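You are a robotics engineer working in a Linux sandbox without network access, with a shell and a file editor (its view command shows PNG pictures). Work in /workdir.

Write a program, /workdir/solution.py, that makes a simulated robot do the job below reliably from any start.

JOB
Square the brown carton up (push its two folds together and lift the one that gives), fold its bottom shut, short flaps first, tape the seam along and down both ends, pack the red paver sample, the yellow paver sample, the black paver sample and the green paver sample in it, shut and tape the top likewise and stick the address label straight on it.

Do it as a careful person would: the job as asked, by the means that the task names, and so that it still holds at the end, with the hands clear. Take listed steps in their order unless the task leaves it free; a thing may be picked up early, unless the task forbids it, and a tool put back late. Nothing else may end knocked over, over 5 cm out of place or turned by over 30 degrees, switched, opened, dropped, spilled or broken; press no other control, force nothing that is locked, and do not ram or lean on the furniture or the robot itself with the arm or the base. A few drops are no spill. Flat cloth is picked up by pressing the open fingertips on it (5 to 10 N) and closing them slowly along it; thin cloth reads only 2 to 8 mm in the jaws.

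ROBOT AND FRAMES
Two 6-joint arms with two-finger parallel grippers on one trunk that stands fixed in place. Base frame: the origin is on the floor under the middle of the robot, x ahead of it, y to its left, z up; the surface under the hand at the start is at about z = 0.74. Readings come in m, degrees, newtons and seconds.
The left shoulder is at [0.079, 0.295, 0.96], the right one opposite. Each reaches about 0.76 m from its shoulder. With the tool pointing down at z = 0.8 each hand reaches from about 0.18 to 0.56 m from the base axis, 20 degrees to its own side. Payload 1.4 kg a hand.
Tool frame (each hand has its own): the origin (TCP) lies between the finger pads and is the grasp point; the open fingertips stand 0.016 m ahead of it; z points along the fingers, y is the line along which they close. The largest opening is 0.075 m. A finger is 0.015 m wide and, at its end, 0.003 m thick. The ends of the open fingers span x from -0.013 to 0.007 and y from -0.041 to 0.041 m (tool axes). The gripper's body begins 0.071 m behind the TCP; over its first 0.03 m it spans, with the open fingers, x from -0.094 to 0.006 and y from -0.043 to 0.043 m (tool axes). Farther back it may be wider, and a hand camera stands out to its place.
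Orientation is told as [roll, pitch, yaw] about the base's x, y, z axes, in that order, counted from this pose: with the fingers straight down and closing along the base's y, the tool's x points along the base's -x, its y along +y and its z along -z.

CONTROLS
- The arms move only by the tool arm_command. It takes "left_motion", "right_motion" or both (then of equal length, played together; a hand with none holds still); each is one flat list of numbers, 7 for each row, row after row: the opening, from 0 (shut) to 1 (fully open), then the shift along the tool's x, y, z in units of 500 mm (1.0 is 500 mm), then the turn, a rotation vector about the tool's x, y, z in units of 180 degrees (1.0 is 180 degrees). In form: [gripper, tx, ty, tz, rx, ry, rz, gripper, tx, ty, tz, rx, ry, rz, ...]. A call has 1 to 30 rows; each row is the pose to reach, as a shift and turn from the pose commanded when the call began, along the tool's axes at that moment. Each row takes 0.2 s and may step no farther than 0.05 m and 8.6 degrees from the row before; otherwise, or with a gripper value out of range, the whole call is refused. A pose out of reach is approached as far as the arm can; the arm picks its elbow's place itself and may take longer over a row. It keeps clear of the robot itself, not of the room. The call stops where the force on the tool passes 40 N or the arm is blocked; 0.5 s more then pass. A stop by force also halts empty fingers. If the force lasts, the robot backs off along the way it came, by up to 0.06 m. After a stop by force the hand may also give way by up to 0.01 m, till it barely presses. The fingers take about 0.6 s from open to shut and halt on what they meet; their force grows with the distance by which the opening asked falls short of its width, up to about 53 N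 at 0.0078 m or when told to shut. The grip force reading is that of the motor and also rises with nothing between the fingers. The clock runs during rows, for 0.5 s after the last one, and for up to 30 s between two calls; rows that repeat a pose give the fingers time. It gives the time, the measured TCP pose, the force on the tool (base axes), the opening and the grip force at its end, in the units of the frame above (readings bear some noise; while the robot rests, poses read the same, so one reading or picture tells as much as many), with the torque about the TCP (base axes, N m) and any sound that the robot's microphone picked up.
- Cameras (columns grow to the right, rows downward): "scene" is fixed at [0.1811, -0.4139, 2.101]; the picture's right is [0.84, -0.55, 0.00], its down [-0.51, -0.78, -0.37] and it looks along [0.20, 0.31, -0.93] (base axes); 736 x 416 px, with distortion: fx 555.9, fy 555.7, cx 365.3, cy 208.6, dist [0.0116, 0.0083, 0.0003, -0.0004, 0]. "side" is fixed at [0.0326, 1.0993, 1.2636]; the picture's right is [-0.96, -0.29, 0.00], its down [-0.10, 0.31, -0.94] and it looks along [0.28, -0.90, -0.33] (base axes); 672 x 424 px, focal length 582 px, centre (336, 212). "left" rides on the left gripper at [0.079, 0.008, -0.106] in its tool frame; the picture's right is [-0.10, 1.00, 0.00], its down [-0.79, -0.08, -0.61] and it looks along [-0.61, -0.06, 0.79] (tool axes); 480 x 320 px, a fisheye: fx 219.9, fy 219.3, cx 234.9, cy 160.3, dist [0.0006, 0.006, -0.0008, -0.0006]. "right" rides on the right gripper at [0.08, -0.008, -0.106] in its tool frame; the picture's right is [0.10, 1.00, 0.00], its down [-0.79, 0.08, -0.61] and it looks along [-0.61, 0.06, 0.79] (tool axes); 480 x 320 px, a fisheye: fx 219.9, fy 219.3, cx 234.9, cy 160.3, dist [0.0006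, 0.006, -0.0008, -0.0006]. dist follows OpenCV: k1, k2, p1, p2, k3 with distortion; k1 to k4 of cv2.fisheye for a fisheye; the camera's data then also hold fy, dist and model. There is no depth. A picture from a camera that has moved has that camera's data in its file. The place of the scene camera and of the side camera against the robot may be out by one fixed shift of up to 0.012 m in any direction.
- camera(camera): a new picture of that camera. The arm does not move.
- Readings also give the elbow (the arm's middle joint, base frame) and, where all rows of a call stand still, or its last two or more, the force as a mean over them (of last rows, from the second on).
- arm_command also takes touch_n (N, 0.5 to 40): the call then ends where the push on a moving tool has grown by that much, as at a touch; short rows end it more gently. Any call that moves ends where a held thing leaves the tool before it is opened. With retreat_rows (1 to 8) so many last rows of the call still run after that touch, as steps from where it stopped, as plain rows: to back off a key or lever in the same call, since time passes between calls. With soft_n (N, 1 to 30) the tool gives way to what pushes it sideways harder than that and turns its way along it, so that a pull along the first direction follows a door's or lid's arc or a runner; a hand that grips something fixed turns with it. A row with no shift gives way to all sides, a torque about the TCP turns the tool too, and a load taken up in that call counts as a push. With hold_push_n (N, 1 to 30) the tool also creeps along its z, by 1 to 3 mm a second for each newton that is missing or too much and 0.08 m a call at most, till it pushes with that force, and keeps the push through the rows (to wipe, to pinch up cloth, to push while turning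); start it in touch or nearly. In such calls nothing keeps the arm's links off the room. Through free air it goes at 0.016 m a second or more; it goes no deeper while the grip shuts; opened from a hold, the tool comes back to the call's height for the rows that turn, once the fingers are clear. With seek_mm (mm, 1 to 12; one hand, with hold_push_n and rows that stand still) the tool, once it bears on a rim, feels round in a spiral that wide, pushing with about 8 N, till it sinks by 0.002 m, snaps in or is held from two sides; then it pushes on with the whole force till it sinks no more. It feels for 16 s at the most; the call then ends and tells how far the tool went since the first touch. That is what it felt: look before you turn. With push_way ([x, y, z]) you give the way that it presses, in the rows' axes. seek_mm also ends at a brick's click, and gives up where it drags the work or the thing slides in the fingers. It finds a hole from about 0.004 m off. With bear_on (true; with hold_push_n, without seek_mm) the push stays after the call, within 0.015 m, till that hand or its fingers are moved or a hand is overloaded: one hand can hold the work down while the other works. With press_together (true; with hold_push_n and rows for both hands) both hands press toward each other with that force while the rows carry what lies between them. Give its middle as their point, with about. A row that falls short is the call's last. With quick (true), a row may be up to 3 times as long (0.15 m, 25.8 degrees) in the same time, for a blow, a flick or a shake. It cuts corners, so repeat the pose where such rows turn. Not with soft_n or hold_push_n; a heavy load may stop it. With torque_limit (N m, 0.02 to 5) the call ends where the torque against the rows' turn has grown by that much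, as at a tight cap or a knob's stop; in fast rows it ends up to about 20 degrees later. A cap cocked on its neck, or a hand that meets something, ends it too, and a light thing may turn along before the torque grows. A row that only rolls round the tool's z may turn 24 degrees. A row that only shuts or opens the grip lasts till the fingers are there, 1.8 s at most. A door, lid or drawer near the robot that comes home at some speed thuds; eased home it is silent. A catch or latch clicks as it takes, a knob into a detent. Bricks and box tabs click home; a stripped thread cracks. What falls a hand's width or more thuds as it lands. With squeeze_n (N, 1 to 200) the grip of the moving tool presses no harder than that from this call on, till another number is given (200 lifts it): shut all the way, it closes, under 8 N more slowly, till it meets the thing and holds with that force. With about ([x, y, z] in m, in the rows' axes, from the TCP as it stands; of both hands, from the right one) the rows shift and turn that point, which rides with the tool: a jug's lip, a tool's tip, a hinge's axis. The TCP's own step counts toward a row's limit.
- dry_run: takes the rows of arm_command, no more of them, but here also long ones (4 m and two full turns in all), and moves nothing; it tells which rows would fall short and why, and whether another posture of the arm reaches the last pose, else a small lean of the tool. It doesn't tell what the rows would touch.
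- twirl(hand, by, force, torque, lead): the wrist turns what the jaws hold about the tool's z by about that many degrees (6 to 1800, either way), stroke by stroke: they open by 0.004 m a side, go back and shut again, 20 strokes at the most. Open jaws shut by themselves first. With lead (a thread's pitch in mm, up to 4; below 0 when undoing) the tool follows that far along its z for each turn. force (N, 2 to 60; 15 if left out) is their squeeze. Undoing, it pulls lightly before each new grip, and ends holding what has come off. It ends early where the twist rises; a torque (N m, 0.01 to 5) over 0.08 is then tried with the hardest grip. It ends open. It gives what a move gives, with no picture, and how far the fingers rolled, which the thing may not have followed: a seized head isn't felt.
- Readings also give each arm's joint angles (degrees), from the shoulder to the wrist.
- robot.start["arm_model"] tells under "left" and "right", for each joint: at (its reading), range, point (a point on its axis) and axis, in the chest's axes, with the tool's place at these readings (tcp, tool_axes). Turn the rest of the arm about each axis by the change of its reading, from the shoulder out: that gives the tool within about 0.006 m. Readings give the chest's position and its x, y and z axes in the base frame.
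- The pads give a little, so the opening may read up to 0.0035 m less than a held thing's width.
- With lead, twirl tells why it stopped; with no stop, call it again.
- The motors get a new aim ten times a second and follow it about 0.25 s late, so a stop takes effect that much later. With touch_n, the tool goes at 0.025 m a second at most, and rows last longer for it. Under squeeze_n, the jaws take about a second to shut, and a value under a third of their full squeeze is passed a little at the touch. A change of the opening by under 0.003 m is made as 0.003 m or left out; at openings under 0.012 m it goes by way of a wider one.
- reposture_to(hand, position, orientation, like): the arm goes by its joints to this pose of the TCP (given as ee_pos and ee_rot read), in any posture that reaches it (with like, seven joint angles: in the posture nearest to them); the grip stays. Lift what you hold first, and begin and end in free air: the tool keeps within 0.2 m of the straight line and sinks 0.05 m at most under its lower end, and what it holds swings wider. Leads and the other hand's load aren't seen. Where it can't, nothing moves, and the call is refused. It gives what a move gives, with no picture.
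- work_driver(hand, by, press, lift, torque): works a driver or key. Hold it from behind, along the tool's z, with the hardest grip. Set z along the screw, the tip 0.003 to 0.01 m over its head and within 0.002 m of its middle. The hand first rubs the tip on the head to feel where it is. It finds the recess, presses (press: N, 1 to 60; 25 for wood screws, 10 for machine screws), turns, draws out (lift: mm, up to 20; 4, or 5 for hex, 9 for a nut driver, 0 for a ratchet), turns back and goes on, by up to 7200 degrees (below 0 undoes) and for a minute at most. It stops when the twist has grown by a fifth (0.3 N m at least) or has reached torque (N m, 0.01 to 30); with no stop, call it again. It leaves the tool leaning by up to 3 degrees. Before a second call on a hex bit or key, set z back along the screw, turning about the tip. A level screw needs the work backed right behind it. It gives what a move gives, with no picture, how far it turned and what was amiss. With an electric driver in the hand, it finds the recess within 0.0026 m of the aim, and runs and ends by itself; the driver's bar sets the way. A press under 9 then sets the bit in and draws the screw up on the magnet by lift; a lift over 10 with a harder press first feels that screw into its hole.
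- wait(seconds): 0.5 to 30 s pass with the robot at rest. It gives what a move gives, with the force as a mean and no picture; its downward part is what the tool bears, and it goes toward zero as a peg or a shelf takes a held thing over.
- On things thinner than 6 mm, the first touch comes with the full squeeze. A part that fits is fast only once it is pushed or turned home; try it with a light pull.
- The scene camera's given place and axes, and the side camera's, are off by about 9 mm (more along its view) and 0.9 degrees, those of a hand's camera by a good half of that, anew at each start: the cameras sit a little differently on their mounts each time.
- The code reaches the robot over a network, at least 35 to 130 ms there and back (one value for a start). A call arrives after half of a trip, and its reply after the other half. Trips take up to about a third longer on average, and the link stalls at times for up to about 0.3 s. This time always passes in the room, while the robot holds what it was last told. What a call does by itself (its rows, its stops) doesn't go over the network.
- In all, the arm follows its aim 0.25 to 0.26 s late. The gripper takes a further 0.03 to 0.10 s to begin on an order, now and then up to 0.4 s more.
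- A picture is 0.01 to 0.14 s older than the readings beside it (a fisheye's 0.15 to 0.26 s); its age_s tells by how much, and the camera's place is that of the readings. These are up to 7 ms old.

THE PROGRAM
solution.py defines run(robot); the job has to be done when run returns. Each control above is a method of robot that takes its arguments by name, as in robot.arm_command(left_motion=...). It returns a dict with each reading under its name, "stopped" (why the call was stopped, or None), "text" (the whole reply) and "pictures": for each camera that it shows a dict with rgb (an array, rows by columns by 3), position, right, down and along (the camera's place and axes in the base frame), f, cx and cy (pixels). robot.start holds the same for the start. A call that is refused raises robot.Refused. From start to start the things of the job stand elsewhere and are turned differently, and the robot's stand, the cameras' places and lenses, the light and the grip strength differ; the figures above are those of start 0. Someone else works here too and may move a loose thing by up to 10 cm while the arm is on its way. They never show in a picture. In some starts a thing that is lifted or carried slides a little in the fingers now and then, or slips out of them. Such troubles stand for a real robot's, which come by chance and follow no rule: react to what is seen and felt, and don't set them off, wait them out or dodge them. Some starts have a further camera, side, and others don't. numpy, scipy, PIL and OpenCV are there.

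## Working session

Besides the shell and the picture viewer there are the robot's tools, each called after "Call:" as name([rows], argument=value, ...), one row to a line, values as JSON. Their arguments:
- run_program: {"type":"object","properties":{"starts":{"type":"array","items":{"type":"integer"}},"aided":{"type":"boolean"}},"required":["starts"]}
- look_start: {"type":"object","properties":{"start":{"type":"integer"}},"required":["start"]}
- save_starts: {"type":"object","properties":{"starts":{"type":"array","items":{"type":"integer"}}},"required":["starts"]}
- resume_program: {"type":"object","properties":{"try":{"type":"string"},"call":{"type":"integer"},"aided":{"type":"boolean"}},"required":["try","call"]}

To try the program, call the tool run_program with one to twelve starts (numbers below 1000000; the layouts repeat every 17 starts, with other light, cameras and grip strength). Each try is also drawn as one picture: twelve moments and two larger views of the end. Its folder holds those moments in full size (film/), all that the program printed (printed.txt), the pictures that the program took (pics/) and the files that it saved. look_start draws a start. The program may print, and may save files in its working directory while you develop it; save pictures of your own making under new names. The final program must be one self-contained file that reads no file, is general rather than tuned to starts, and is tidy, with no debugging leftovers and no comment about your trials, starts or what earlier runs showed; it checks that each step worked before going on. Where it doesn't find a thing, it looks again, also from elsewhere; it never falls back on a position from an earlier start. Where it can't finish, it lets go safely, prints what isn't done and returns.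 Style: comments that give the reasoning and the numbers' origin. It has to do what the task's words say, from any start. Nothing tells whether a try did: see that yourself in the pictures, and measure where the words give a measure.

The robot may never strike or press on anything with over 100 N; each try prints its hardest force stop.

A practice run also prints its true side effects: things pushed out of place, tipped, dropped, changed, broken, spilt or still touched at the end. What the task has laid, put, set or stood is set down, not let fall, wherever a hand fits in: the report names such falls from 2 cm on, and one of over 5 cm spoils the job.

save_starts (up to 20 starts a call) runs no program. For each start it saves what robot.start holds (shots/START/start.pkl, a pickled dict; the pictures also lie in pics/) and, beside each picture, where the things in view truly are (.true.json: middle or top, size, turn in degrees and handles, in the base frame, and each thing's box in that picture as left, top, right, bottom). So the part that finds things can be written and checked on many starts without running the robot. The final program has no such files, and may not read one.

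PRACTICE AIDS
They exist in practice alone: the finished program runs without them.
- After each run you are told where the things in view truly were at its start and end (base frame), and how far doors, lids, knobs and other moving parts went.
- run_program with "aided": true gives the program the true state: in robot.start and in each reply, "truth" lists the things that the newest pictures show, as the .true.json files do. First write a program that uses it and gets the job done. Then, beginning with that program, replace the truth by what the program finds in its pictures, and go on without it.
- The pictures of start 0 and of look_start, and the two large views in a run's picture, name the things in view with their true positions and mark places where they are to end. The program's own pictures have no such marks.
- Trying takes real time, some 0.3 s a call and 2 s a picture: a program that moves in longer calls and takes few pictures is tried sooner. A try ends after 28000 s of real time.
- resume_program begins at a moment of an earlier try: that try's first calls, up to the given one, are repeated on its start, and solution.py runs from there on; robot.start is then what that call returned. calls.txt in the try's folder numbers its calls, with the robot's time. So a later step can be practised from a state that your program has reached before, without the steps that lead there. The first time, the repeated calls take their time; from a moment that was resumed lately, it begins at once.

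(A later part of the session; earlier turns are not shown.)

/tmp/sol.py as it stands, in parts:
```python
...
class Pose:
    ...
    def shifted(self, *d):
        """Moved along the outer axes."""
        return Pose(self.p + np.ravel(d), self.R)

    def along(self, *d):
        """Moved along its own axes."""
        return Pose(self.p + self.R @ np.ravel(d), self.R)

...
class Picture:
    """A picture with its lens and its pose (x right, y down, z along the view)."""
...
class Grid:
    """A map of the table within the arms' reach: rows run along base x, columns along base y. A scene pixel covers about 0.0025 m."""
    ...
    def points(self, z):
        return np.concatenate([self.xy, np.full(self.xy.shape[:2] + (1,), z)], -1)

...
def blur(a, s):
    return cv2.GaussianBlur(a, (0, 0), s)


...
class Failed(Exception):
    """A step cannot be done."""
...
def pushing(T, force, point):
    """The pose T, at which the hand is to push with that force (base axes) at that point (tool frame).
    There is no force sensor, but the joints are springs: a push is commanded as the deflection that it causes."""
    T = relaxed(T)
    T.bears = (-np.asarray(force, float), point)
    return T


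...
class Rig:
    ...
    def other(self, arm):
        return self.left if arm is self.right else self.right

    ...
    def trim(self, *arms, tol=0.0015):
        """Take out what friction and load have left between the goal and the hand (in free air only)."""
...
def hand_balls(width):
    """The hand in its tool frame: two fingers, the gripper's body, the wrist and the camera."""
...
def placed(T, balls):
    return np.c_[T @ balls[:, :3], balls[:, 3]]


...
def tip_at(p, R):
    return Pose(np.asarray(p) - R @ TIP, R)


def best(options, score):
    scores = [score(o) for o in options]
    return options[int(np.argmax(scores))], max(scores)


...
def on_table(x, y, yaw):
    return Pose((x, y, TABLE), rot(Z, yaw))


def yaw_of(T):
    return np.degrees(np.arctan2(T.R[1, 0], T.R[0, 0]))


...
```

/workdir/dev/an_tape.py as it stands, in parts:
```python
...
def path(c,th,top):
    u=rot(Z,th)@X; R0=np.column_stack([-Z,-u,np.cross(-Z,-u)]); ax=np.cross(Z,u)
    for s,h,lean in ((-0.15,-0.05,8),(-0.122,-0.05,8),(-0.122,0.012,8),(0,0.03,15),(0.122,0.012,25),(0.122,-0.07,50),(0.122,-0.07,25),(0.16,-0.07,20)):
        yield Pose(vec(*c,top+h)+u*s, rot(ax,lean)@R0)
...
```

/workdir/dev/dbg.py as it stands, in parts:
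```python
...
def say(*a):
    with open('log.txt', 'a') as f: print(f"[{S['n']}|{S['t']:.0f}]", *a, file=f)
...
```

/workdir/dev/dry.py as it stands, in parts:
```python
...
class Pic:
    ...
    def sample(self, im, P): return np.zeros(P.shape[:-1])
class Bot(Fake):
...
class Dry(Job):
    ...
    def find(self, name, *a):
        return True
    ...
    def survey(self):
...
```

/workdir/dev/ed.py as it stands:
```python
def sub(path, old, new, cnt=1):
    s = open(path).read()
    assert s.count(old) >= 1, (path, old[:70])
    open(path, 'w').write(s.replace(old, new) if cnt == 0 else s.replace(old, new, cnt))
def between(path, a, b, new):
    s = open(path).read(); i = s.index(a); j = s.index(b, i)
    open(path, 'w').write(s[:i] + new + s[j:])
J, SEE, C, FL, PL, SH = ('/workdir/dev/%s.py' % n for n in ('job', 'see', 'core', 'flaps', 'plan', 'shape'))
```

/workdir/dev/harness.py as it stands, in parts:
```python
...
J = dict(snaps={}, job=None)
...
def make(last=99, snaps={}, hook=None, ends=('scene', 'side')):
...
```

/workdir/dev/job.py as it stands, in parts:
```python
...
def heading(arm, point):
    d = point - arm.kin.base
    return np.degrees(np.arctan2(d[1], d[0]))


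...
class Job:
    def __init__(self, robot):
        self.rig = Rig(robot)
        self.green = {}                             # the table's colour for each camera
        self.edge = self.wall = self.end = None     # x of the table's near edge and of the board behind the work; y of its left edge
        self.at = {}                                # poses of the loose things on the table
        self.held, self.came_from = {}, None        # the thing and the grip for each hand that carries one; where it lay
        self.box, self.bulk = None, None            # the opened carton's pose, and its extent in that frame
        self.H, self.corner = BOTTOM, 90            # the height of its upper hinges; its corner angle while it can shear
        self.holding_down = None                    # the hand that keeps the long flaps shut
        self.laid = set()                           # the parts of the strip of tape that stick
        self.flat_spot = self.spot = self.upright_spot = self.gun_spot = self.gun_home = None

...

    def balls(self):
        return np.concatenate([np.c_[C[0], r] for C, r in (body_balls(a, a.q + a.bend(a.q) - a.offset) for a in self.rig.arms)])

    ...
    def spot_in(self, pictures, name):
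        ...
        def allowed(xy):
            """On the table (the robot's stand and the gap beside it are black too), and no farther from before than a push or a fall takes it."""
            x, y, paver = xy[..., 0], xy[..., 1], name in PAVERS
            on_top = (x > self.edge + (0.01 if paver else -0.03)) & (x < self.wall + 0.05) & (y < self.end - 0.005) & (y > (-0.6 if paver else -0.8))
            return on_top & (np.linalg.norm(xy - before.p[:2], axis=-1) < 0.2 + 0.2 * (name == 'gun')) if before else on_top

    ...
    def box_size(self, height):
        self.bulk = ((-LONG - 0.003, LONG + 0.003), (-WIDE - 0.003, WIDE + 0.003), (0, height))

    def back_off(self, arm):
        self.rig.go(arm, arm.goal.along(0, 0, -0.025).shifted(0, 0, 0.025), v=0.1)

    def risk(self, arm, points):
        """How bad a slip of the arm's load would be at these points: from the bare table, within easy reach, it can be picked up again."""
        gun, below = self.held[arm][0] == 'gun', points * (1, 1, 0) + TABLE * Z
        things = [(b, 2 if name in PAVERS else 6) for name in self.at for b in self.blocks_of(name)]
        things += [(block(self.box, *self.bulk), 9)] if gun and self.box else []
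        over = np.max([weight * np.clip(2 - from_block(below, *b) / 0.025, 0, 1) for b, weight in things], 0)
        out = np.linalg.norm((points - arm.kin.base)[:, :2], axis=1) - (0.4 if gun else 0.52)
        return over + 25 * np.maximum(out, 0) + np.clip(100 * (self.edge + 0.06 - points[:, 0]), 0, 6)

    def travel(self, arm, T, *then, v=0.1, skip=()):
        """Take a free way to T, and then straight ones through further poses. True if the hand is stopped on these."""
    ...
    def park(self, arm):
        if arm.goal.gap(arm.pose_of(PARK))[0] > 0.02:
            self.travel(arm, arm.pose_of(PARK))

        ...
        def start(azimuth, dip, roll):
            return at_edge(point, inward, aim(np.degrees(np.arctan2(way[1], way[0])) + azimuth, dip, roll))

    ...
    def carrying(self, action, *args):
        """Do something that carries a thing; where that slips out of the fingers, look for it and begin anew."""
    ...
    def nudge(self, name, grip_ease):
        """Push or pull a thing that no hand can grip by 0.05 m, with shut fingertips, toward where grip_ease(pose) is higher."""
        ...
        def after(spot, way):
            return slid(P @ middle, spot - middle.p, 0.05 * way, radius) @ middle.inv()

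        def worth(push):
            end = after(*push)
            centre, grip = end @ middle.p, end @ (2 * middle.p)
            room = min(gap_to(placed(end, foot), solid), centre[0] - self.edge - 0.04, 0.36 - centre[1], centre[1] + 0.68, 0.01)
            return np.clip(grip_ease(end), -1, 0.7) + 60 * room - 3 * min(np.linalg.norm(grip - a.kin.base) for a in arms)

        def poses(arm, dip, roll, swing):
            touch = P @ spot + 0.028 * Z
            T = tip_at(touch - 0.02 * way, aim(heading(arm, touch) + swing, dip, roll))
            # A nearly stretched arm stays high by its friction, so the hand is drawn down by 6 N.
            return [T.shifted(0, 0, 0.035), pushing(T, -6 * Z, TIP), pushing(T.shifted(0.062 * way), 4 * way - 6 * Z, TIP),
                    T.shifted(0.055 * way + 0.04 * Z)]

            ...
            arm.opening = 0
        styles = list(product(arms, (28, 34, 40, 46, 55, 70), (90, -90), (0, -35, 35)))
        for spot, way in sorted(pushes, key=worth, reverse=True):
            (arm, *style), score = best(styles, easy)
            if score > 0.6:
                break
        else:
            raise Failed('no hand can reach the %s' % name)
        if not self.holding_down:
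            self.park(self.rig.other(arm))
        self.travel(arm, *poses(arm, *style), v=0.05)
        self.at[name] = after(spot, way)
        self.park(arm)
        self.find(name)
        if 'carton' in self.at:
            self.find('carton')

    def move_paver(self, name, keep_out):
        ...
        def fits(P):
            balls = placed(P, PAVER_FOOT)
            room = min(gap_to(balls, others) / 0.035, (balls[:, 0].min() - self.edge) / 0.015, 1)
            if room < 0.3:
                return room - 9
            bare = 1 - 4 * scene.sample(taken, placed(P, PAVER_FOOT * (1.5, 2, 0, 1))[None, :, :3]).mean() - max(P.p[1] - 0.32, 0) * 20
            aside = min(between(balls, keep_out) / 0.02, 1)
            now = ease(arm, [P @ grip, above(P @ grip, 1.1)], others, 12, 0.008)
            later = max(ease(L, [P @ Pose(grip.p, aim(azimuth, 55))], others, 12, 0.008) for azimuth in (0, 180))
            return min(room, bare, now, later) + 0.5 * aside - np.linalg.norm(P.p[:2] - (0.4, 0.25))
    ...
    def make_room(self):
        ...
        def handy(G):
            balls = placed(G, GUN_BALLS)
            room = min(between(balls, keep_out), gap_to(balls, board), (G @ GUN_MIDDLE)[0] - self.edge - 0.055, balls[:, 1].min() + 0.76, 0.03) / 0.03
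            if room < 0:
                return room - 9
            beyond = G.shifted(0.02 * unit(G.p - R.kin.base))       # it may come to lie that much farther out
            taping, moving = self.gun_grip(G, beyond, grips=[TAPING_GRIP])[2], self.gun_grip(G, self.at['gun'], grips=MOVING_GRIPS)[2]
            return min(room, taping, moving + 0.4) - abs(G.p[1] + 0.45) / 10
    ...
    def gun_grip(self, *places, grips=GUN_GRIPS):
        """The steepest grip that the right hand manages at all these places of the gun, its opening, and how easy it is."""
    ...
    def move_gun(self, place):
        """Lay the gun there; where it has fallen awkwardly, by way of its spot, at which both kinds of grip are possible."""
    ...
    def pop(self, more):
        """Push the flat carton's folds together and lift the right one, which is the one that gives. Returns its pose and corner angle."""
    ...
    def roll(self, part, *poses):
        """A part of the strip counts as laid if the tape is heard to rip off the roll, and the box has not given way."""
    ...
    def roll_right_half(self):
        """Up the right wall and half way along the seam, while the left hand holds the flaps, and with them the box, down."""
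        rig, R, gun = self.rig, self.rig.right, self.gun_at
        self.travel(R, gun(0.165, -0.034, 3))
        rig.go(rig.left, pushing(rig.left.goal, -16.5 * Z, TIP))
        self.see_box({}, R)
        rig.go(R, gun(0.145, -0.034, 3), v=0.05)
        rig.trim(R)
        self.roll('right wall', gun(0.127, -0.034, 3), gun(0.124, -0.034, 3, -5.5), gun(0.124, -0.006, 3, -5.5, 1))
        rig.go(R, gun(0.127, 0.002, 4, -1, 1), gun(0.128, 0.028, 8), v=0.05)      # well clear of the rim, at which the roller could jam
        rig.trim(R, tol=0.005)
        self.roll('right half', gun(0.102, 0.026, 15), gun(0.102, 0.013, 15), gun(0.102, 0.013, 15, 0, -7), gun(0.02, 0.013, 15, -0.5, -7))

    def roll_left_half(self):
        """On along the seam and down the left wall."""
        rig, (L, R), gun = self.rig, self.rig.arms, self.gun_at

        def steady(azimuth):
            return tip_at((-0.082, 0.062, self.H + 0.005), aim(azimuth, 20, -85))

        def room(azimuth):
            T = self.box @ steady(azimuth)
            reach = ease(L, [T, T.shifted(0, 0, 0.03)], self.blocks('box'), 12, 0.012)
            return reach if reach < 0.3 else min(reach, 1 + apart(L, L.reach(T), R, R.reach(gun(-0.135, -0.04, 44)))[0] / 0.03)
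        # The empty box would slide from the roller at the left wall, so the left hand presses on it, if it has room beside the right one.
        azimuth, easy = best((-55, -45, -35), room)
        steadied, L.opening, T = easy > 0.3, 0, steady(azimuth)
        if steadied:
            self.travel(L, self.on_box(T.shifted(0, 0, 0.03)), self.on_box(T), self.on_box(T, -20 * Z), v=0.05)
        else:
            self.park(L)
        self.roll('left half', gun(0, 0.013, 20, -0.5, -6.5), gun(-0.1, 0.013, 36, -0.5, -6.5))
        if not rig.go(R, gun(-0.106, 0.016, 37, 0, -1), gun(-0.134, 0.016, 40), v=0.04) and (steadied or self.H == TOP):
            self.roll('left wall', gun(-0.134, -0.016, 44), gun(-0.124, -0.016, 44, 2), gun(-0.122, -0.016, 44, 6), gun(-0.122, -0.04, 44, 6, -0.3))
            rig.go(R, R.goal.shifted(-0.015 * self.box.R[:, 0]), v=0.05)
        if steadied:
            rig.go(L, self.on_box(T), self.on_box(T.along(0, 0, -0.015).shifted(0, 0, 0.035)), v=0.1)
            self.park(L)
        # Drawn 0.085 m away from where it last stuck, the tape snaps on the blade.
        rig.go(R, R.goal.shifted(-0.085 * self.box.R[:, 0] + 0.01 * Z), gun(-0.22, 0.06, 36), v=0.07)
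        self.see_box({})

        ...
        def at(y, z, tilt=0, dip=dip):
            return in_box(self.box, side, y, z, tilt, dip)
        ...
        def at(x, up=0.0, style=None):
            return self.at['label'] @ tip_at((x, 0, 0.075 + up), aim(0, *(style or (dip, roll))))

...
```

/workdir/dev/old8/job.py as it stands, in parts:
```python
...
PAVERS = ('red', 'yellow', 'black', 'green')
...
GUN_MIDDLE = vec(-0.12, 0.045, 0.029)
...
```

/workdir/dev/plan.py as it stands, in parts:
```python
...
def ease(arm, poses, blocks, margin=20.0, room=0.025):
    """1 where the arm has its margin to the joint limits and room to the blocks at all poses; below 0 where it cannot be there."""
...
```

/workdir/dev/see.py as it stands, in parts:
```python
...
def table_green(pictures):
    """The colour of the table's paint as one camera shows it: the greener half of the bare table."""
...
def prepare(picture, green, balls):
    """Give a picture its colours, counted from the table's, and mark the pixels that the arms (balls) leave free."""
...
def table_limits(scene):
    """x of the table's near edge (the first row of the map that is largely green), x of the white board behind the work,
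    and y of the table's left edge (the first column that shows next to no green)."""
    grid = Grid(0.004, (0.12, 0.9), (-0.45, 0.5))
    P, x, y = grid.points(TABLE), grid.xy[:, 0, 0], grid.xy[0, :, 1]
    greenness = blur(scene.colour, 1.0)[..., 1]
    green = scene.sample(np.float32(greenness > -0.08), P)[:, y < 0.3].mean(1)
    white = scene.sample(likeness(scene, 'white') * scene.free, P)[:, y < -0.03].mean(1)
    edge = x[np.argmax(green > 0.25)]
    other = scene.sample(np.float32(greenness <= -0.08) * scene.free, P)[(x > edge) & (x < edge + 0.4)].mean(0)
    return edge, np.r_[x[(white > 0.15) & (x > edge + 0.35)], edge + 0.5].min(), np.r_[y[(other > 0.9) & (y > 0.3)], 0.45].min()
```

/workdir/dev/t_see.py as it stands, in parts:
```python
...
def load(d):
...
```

View /workdir/v/a.png

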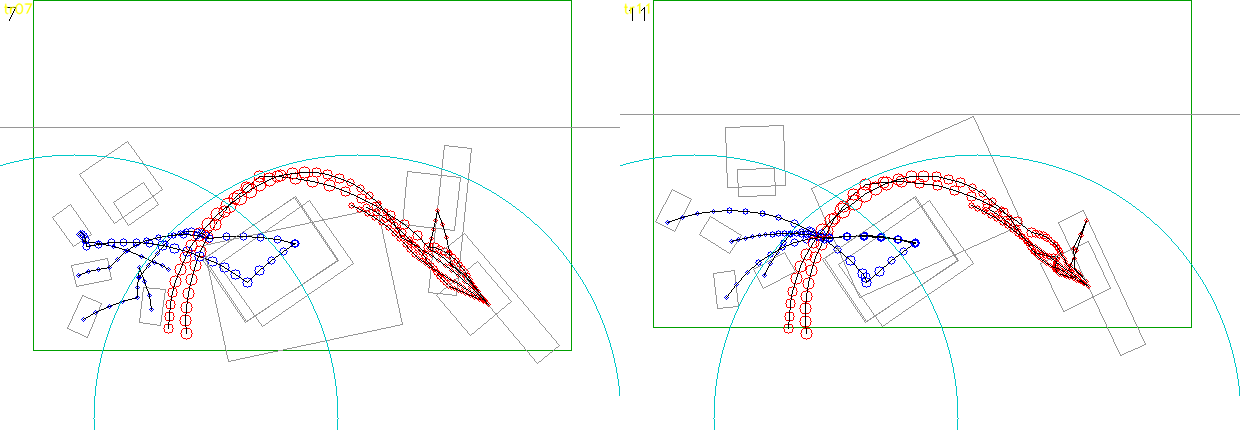

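View /workdir/v/b.png

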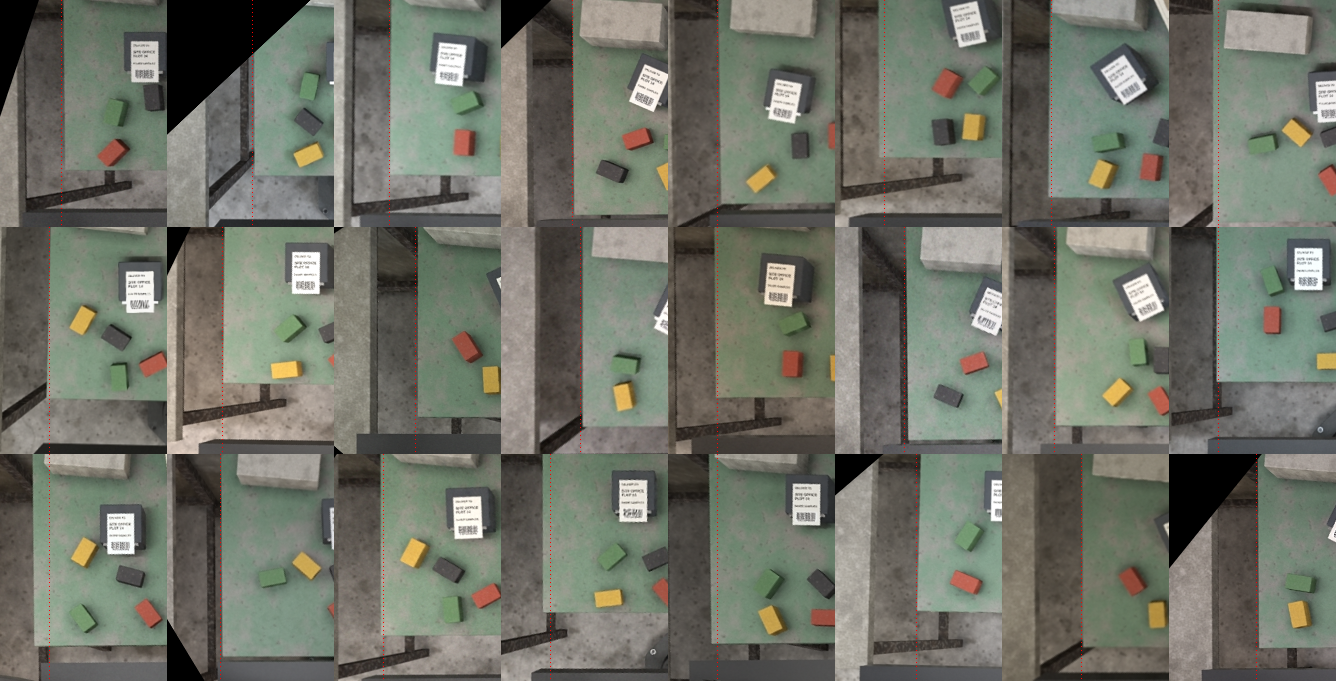

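```bash
cd /workdir/dev; cat > d_end.py <<'E'
import sys; sys.path.insert(0, '/workdir/dev')
from job import *
import glob, json, pickle
for d in sorted(glob.glob('../runs/091_*')) + sorted(glob.glob('../runs/090_*')):
    f = sorted(glob.glob(d + '/pics/00[1-9]_scene.png'))[0]
    p = Picture(dict(json.load(open(f[:-3] + 'json')), rgb=cv2.imread(f)[..., ::-1].copy()))
    p = prepare(p, table_green([p]), np.zeros((1, 4)) + (0, 0, 0, 0.01)); e = table_limits(p)
    g = Grid(0.004, (e[0], e[0] + 0.4), (-0.95, 0.6)); P = g.points(TABLE); y = g.xy[0, :, 1]
    seen = p.sample(np.ones_like(p.free), P).sum(0); o = p.sample(np.float32(blur(p.colour, 1.0)[..., 1] <= -0.08), P).sum(0) / (seen + 1)
    l, r = y[(o > 0.9) & (y > 0.3)], y[(o > 0.9) & (y < -0.5) & (seen > 15)]
    print(int(d[-3:]) % 17, len(l) and round(l.min(), 2), len(r) and round(r.max(), 2), len(l) and len(r) and round(l.min() - r.max(), 2), end='; ')
E
python d_end.py; grep -h "red tape gun" -o /dev/null; python - <<'E'
import pickle
L = pickle.load(open('/workdir/dev/layouts.pkl', 'rb'))
print()
for k in sorted(L): print(k, [(t['centre'][:2], t['yaw']) for t in L[k][0] if 'gun' in t['name']], end='; ')
E
```

```text
0 0.41 0 0; 1 0.34 -0.89 1.23; 2 0.43 0 0; 3 0.39 0 0; 5 0.45 -0.76 1.21; 6 0.47 0 0; 7 0.46 0 0; 10 0.47 -0.75 1.22; 11 0.46 -0.74 1.2; 12 0.43 0 0; 15 0.35 0 0; 16 0.36 -0.84 1.2; 2 0.46 0 0; 3 0.39 -0.83 1.22; 4 0.44 -0.77 1.21; 8 0.46 -0.75 1.21; 9 0.5 -0.7 1.2; 10 0.44 -0.77 1.2; 11 0.47 0 0; 12 0.48 -0.73 1.21; 13 0.48 0 0; 14 0.35 0 0; 15 0.36 -0.83 1.2; 16 0.34 0 0; 
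0 [([0.484, -0.526], 10.0)]; 1 [([0.484, -0.576], 10.0)]; 2 [([0.517, -0.472], -3.0)]; 3 [([0.434, -0.499], 14.0)]; 4 [([0.474, -0.426], 23.0)]; 5 [([0.423, -0.439], -5.0)]; 6 [([0.581, -0.493], -10.0)]; 7 [([0.494, -0.454], -6.0)]; 8 [([0.534, -0.476], 10.0)]; 9 [([0.434, -0.426], 10.0)]; 10 [([0.441, -0.497], -13.0)]; 11 [([0.472, -0.523], 24.0)]; 12 [([0.534, -0.476], 10.0)]; 13 [([0.469, -0.502], 17.0)]; 14 []; 15 [([0.432, -0.567], 26.0)]; 16 [([0.493, -0.516], 30.0)]; 
```

```bash
cd /workdir/dev; cat > e1.py <<'E'
from ed import *
sub(SEE, "grid = Grid(0.004, (0.12, 0.9), (-0.45, 0.5))", "grid = Grid(0.004, (0.12, 0.9), (-0.45, 0.52))")
sub(SEE, "(y > 0.3)], 0.45].min()", "(y > 0.3)], 0.5].min()")
sub(J, '''    def balls(self):''', '''    def inland(self, points):
        """How far points lie inside the edges of the table, which is 1.2 m long."""
        x, y = points[..., 0], points[..., 1]
        return np.min([x - self.edge, self.end - y, y - self.end + 1.2], 0)

    def balls(self):''')
between(J, "            x, y, paver = xy[..., 0]", "            return on_top &", '''            paver = name in PAVERS
            on_top = (self.inland(xy) > (0.01 if paver else -0.03)) & (xy[..., 0] < self.wall + 0.05) & (xy[..., 1] > (-0.6 if paver else -0.8))
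''')
sub(J, "return over + 25 * np.maximum(out, 0) + np.clip(100 * (self.edge + 0.06 - points[:, 0]), 0, 6)",
 "return over + 25 * (np.maximum(out, 0) + np.maximum(points[:, 2] - TABLE - 0.27, 0)) + np.clip(100 * (0.06 - self.inland(points)), 0, 6)")
sub(J, "(balls[:, 0].min() - self.edge) / 0.015, 1)", "self.inland(balls).min() / 0.015, 1)")
sub(J, "(G @ GUN_MIDDLE)[0] - self.edge - 0.055, balls", "self.inland(G @ GUN_MIDDLE) - 0.055, balls")
sub(J, "centre[0] - self.edge - 0.04, 0.36 - centre[1], centre[1] + 0.68, 0.01)", "self.inland(centre) - 0.04, 0.36 - centre[1], centre[1] + 0.68, 0.01)")
between(J, "        def poses(arm, dip, roll, swing):", "        if not self.holding_down:\n            self.park(self.rig.other(arm))", '''        def poses(arm, dip, roll, swing, run_up):
            touch = P @ spot + 0.028 * Z
            T = tip_at(touch - run_up * way, aim(heading(arm, touch) + swing, dip, roll))
            return [T.shifted(0, 0, 0.035), T, T.shifted((run_up + 0.042) * way), T.shifted((run_up + 0.035) * way + 0.04 * Z)]

        def easy(style):
            path = poses(*style)
            if name == 'gun' and between(placed(path[1], hand_balls(0)), placed(P, foot)) < 0.002:
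                return 0
            return min(ease(style[0], path, blocks, 12, 0.008), 0.8) + style[1] / 200 - abs(style[3]) / 300 - 3 * style[4]
        for arm in arms:
            arm.opening = 0
        styles = list(product(arms, (28, 34, 40, 46, 55, 70), (90, -90), (0, -35, 35), (0.02, 0.035)[:1 + (name == 'gun')]))
        ranked, now = sorted(((worth(push), i) for i, push in enumerate(pushes)), reverse=True), worth((0 * Z, 0 * Z))
        for spot, way in (pushes[i] for value, i in ranked if value > now - 0.03):
            if not any(np.linalg.norm(P @ spot - p) < 0.015 and way @ w > 0.95 for p, w in self.in_vain):
                (arm, *style), score = best(styles, easy)
                if score > 0.5:
                    break
        else:
            raise Failed('no hand can reach the %s' % name)
''')
between(J, "        self.travel(arm, *poses(arm, *style), v=0.05)", "        if 'carton' in self.at:", '''        over, start, end, away = poses(arm, *style)
        if not self.travel(arm, over, start, v=0.05):
            # A nearly stretched arm stays high by its friction, so the hand is drawn down the harder, the higher it has stayed.
            down = np.clip(600 * (arm.at.p[2] - start.p[2]), 1, 6) * Z
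            if self.rig.go(arm, pushing(start, -down, TIP), pushing(end, 4 * way - down, TIP), away, v=0.05):
                self.back_off(arm)
        self.at[name] = after(spot, way)
        self.park(arm)
        self.find(name)
        if self.at[name].gap(P)[0] < 0.008 and self.at[name].gap(P)[1] < 4:
            self.in_vain.append((P @ spot, way))
''')
sub(J, "        self.laid = set()                           #", "        self.in_vain = []                           # the spots and ways of nudges that have moved nothing\n        self.laid = set()                           #")
between(J, "        rig.go(R, gun(0.127, 0.002, 4, -1, 1)", "    def roll_left_half", '''        # The rim is crossed well clear of it. The roller has to come down close behind it; if it rolls off, it comes down farther in.
        rig.go(R, gun(0.127, 0.002, 4, -1, 1), v=0.05, rest=0)
        for x in (0.1, 0.088, 0.076):
            rig.go(R, gun(0.134, 0.012, 6), gun(0.13, 0.042, 10), gun(x, 0.04, 15), v=0.06)
            rig.trim(R, tol=0.005)
            rig.go(R, gun(x, 0.016, 15), gun(x, 0.013, 15, -0.5, -7), v=0.04)
            if R.at.p[2] > R.goal.p[2] - 0.011:
                return self.roll('right half', gun(0.02, 0.013, 15, -0.5, -7))
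            rig.go(R, gun(0.134, 0, 6), v=0.05)

''')
E
python e1.py; cat > d_n147.py <<'E'
import dry, sys
from dry import *
bot = Bot(pickle.load(open('/workdir/shots/9/start.pkl', 'rb'))); j = Dry(bot); j.lay = 11; bot.job, bot.rig = j, j.rig; j.survey(); del j.at['carton']; j.end = 0.46
j.box = on_table(0.405, -0.145, -55); j.box_size(0.177); R = j.rig.right; spot = on_table(0.5, -0.51, 25); yaw = int(sys.argv[1])
for x in (0.52, 0.57, 0.62):
    for y in (-0.4, -0.48, -0.56):
        j.at['gun'] = on_table(x, y, yaw).along(-GUN_MIDDLE * (1, 1, 0)); out = []; t0 = time.time()
        try:
            for _ in range(7):
                if j.gun_grip(j.at['gun'], spot)[2] > 0.15: out.append('OK'); break
                j.nudge('gun', lambda G: j.gun_grip(G)[2]); G = j.at['gun']; out.append('(%.2f %.2f %.0f)' % (*(G @ GUN_MIDDLE)[:2], yaw_of(G)))
        except Failed as e: out.append('FAIL ' + str(e)[:20])
        print(x, y, yaw, *out, round(time.time() - t0), flush=True)
E
export OMP_NUM_THREADS=1; python d_n147.py 80 > /tmp/a.txt & python d_n147.py 105 > /tmp/b.txt; wait; cat /tmp/a.txt /tmp/b.txt
```

```text
0.52 -0.4 80 OK 0
0.52 -0.48 80 (0.50 -0.45 63) OK 0
0.52 -0.56 80 (0.50 -0.53 63) (0.49 -0.52 44) OK 0
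0.57 -0.4 80 (0.55 -0.39 60) OK 0
0.57 -0.48 80 (0.55 -0.45 63) (0.54 -0.44 44) OK 0
0.57 -0.56 80 (0.55 -0.53 63) (0.54 -0.52 44) OK 0
0.62 -0.4 80 (0.60 -0.39 60) (0.55 -0.39 58) OK 0
0.62 -0.48 80 (0.57 -0.49 78) (0.56 -0.46 62) (0.54 -0.45 42) OK 1
0.62 -0.56 80 FAIL no hand can reach th 0
0.52 -0.4 105 (0.49 -0.38 88) OK 0
0.52 -0.48 105 (0.49 -0.46 88) OK 0
0.52 -0.56 105 (0.49 -0.54 88) (0.47 -0.52 72) OK 0
0.57 -0.4 105 (0.54 -0.38 88) OK 0
0.57 -0.48 105 (0.54 -0.46 88) (0.52 -0.44 72) OK 0
0.57 -0.56 105 (0.54 -0.54 88) (0.52 -0.52 72) (0.51 -0.49 55) OK 1
0.62 -0.4 105 (0.59 -0.38 88) (0.57 -0.36 72) OK 0
0.62 -0.48 105 (0.59 -0.46 88) (0.57 -0.44 72) (0.55 -0.43 52) OK 1
0.62 -0.56 105 (0.63 -0.53 89) (0.61 -0.50 72) (0.56 -0.51 71) (0.54 -0.50 51) OK 1
```

```bash
cd /workdir; cat > solution.py <<'E'
import sys; sys.path.insert(0,'/workdir/dev'); import harness; harness.J['legs']=False
from harness import *
def steps(j):
    def awkward():
        j.gun_spot = j.at['gun']; j.at.pop('carton') if 0 else None
        j.move_gun(on_table(0.5, -0.5, 72).along(-GUN_MIDDLE * (1, 1, 0)))
        for _ in range(4):
            try: j.nudge('gun', lambda G: min(yaw_of(G), 100) / 200 + 5 * min((G @ GUN_MIDDLE)[0], 0.6) - 3)
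            except Failed as e: say('no', e)
    def back():
        j.carrying(j.move_gun, j.gun_spot)
    return [('survey', j.survey), ('awkward', awkward), ('back', back)]
Job.steps = steps
run = harness.make(last=6, snaps={'nudge': ('side',)}, ends=('scene',))
E
```

```text
(no output)
```

Call:
run_program(starts=[147,152], aided=true)

```text
start 147: the program ran to its end; ended at 215 s after 136 calls; force stops 0; side effects: none; picture: runs/093_start147/film.png
truly, at the start (base frame, m): brown carton middle [0.489, -0.1, 0.742], turned -66.0 degrees; paver sample middle [0.386, 0.129, 0.757], turned 28.0 degrees; brown carton inside top [0.45, -0.117, 0.818], turned -66.0 degrees; paver sample middle [0.511, 0.338, 0.757], turned 62.0 degrees; paver sample middle [0.461, 0.241, 0.757], turned 148.0 degrees; paver sample middle [0.346, 0.229, 0.757], turned -84.0 degrees; address label middle [0.598, 0.167, 0.815], turned -88.0 degrees; brown carton left bottom flap middle [0.399, -0.101, 0.748], turned to 0.0 degrees (shut 90.0, open 0.0); brown carton front bottom flap middle [0.41, -0.135, 0.742], turned to 0.0 degrees (shut 90.0, open 0.0); brown carton left wall middle [0.475, -0.068, 0.748], turned to 2.0 degrees (shut 90.0, open 0.0); brown carton back bottom flap middle [0.47, -0.272, 0.751], turned to 0.0 degrees (shut 90.0, open 0.0); brown carton left top flap middle [0.55, -0.034, 0.748], turned to 0.0 degrees (shut 90.0, open 0.0); label feeder middle [0.624, 0.168, 0.777], turned -88.0 degrees; brown carton front top flap middle [0.568, -0.065, 0.742], turned to 0.0 degrees (shut 90.0, open 0.0); brown carton back wall middle [0.549, -0.237, 0.751], turned to 178.0 degrees (shut 90.0, open 0.0); brown carton right bottom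 flap middle [0.488, -0.302, 0.744], turned to -0.0 degrees (shut 90.0, open 0.0)
truly, at the end (base frame, m): brown carton middle [0.489, -0.1, 0.742], turned -66.0 degrees; paver sample middle [0.386, 0.129, 0.757], turned 28.0 degrees; brown carton inside top [0.45, -0.117, 0.818], turned -66.0 degrees; paver sample middle [0.511, 0.338, 0.757], turned 62.0 degrees; paver sample middle [0.461, 0.241, 0.757], turned 148.0 degrees; paver sample middle [0.346, 0.229, 0.757], turned -84.0 degrees; address label middle [0.598, 0.167, 0.815], turned -88.0 degrees; red tape gun middle [0.474, -0.531, 0.769], turned 21.0 degrees; brown carton right bottom flap middle [0.488, -0.302, 0.744], turned to -0.0 degrees (shut 90.0, open 0.0); brown carton back bottom flap middle [0.47, -0.272, 0.751], turned to 0.0 degrees (shut 90.0, open 0.0); brown carton back wall middle [0.549, -0.237, 0.751], turned to 178.0 degrees (shut 90.0, open 0.0); cement brick middle [0.81, -0.57, 0.775], turned -87.0 degrees; cement brick middle [0.815, -0.575, 0.845], turned -92.0 degrees; brown carton right top flap middle [0.639, -0.236, 0.744], turned to -0.0 degrees (shut 90.0, open 0.0); brown carton back top flap middle [0.628, -0.202, 0.751], turned to 0.0 degrees (shut 90.0, open 0.0); brown carton front bottom flap middle [0.41, -0.135, 0.742], turned to 0.0 degrees (shut 90.0, open 0.0)
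truly, parts that move: brown carton left bottom flap turns from 90 (shut) to 0 (open) degrees: 0 at the start, 0 to 0 on the way, 0 at the end; brown carton front bottom flap turns from 90 (shut) to 0 (open) degrees: 0 at the start, 0 to 0 on the way, 0 at the end; brown carton left wall turns from 90 (shut) to 0 (open) degrees: 2 at the start, 2 to 2 on the way, 2 at the end; brown carton back bottom flap turns from 90 (shut) to 0 (open) degrees: 0 at the start, 0 to 0 on the way, 0 at the end; brown carton left top flap turns from 90 (shut) to 0 (open) degrees: 0 at the start, 0 to 0 on the way, 0 at the end; brown carton front top flap turns from 90 (shut) to 0 (open) degrees: 0 at the start, 0 to 0 on the way, 0 at the end; brown carton back wall turns from 90 (shut) to 0 (open) degrees: 178 at the start, 178 to 178 on the way, 178 at the end; brown carton right bottom flap turns from 90 (shut) to 0 (open) degrees: -0 at the start, -0 to -0 on the way, -0 at the end
done to 6

start 152: the program ran to its end; ended at 200 s after 126 calls; force stops 0; side effects: none; picture: runs/093_start152/film.png
truly, at the start (base frame, m): paver sample middle [0.301, -0.005, 0.757], turned -38.0 degrees; brown carton inside top [0.452, -0.169, 0.818], turned -121.0 degrees; paver sample middle [0.319, 0.214, 0.757], turned 101.0 degrees; paver sample middle [0.422, 0.014, 0.757], turned 20.0 degrees; paver sample middle [0.412, 0.211, 0.757], turned 171.0 degrees; address label middle [0.563, 0.047, 0.815], turned -116.0 degrees; brown carton back bottom flap middle [0.337, -0.275, 0.751], turned to 0.0 degrees (shut 90.0, open 0.0); brown carton front bottom flap middle [0.414, -0.146, 0.742], turned to 0.0 degrees (shut 90.0, open 0.0); brown carton left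 bottom flap middle [0.435, -0.118, 0.748], turned to 0.0 degrees (shut 90.0, open 0.0); brown carton right bottom flap middle [0.322, -0.307, 0.744], turned to -0.0 degrees (shut 90.0, open 0.0); brown carton back wall middle [0.411, -0.319, 0.751], turned to 178.0 degrees (shut 90.0, open 0.0); brown carton left wall middle [0.506, -0.16, 0.748], turned to 2.0 degrees (shut 90.0, open 0.0); brown carton right wall middle [0.393, -0.35, 0.744], turned to 2.0 degrees (shut 90.0, open 0.0); brown carton back top flap middle [0.485, -0.364, 0.751], turned to 0.0 degrees (shut 90.0, open 0.0); brown carton front top flap middle [0.562, -0.235, 0.742], turned to 0.0 degrees (shut 90.0, open 0.0); brown carton left top flap middle [0.577, -0.203, 0.748], turned to 0.0 degrees (shut 90.0, open 0.0)
truly, at the end (base frame, m): paver sample middle [0.301, -0.005, 0.757], turned -38.0 degrees; brown carton inside top [0.451, -0.168, 0.818], turned -121.0 degrees; paver sample middle [0.319, 0.214, 0.757], turned 101.0 degrees; paver sample middle [0.422, 0.014, 0.757], turned 20.0 degrees; paver sample middle [0.412, 0.211, 0.757], turned 171.0 degrees; address label middle [0.563, 0.047, 0.815], turned -116.0 degrees; red tape gun middle [0.498, -0.522, 0.769], turned 29.0 degrees; brown carton right top flap middle [0.461, -0.391, 0.744], turned to -0.0 degrees (shut 90.0, open 0.0); brown carton back top flap middle [0.483, -0.363, 0.751], turned to 0.4 degrees (shut 90.0, open 0.0); brown carton right wall middle [0.391, -0.348, 0.744], turned to 2.0 degrees (shut 90.0, open 0.0); brown carton back wall middle [0.409, -0.318, 0.751], turned to 178.0 degrees (shut 90.0, open 0.0); brown carton right bottom flap middle [0.321, -0.305, 0.744], turned to 0.0 degrees (shut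 90.0, open 0.0); brown carton back bottom flap middle [0.336, -0.273, 0.751], turned to 0.0 degrees (shut 90.0, open 0.0); cement brick middle [0.76, -0.67, 0.775], turned -87.0 degrees; cement brick middle [0.765, -0.675, 0.845], turned -92.0 degrees; brown carton front top flap middle [0.561, -0.235, 0.742], turned to 0.0 degrees (shut 90.0, open 0.0)
truly, parts that move: brown carton back bottom flap turns from 90 (shut) to 0 (open) degrees: 0 at the start, 0 to 0 on the way, 0 at the end; brown carton front bottom flap turns from 90 (shut) to 0 (open) degrees: 0 at the start, 0 to 0 on the way, 0 at the end; brown carton left bottom flap turns from 90 (shut) to 0 (open) degrees: 0 at the start, 0 to 0 on the way, 0 at the end; brown carton right bottom flap turns from 90 (shut) to 0 (open) degrees: -0 at the start, -0 to -0 on the way, 0 at the end; brown carton back wall turns from 90 (shut) to 0 (open) degrees: 178 at the start, 178 to 178 on the way, 178 at the end; brown carton left wall turns from 90 (shut) to 0 (open) degrees: 2 at the start, 2 to 2 on the way, 2 at the end; brown carton right wall turns from 90 (shut) to 0 (open) degrees: 2 at the start, 2 to 2 on the way, 2 at the end; brown carton back top flap turns from 90 (shut) to 0 (open) degrees: 0 at the start, 0 to 0.5 on the way, 0.4 at the end
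done to 6
```

```bash
cd /workdir && python dev/build.py && wc -l solution.py && python -c "import solution" && ls dev && ls | head -50
```

```text
unused [] twice set() lines 2356 longest 155
undefined ['a', 'z', 'x', 'j', 'dip', 'name']
2356 solution.py
__pycache__
an_base.py
an_body.py
an_c.py
an_cal2.py
an_col.py
an_f.py
an_flap.py
an_g.py
an_guard.py
an_guard2.py
an_gun.py
an_j.py
an_k.py
an_kp.py
an_lay.py
an_lay2.py
an_m.py
an_m2.py
an_o.py
an_ortho.py
an_p.py
an_r.py
an_tab.py
an_tape.py
an_tape2.py
an_turn.py
an_turn2.py
an_turn3.py
an_x.py
build.py
calib.py
calposes.py
cam.py
core.py
d_black.py
d_black2.py
d_black3.py
d_blk.py
d_brace.py
d_end.py
d_fix.py
d_fork.py
d_fork2.py
d_gun.py
d_gun2.py
d_gun3.py
d_map.py
d_n147.py
d_near.py
d_pack.py
d_plat.py
d_pop.py
d_pop2.py
d_pop3.py
d_push.py
d_push2.py
d_push3.py
d_room.py
d_scan.py
d_scan2.py
d_slide.py
d_steady.py
d_steady2.py
d_steady3.py
d_steady4.py
d_track.py
dbg.py
design.py
dry.py
dryall.sh
e1.py
ed.py
fake.py
flaps.py
harness.py
job.py
job_v0.py
job_v1.py
job_v2.py
job_v3.py
job_v4.py
job_v5.py
job_v6.py
job_v7.py
job_v8.py
kin.py
lay_draw.py
layouts.pkl
lib0.py
mont.py
new
old8
old9
plan.py
rec.py
reg.py
replay.py
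s2.py
s3.py
s4.py
s5.py
s6.py
s7.py
s8.py
search.py
see.py
see_v1.py
shape.py
show.py
sol_v1.py
t_first.py
t_see.py
t_top.py
x_stand.py
xh.py
dev
pics
runs
shots
solution.py
start0
v
```

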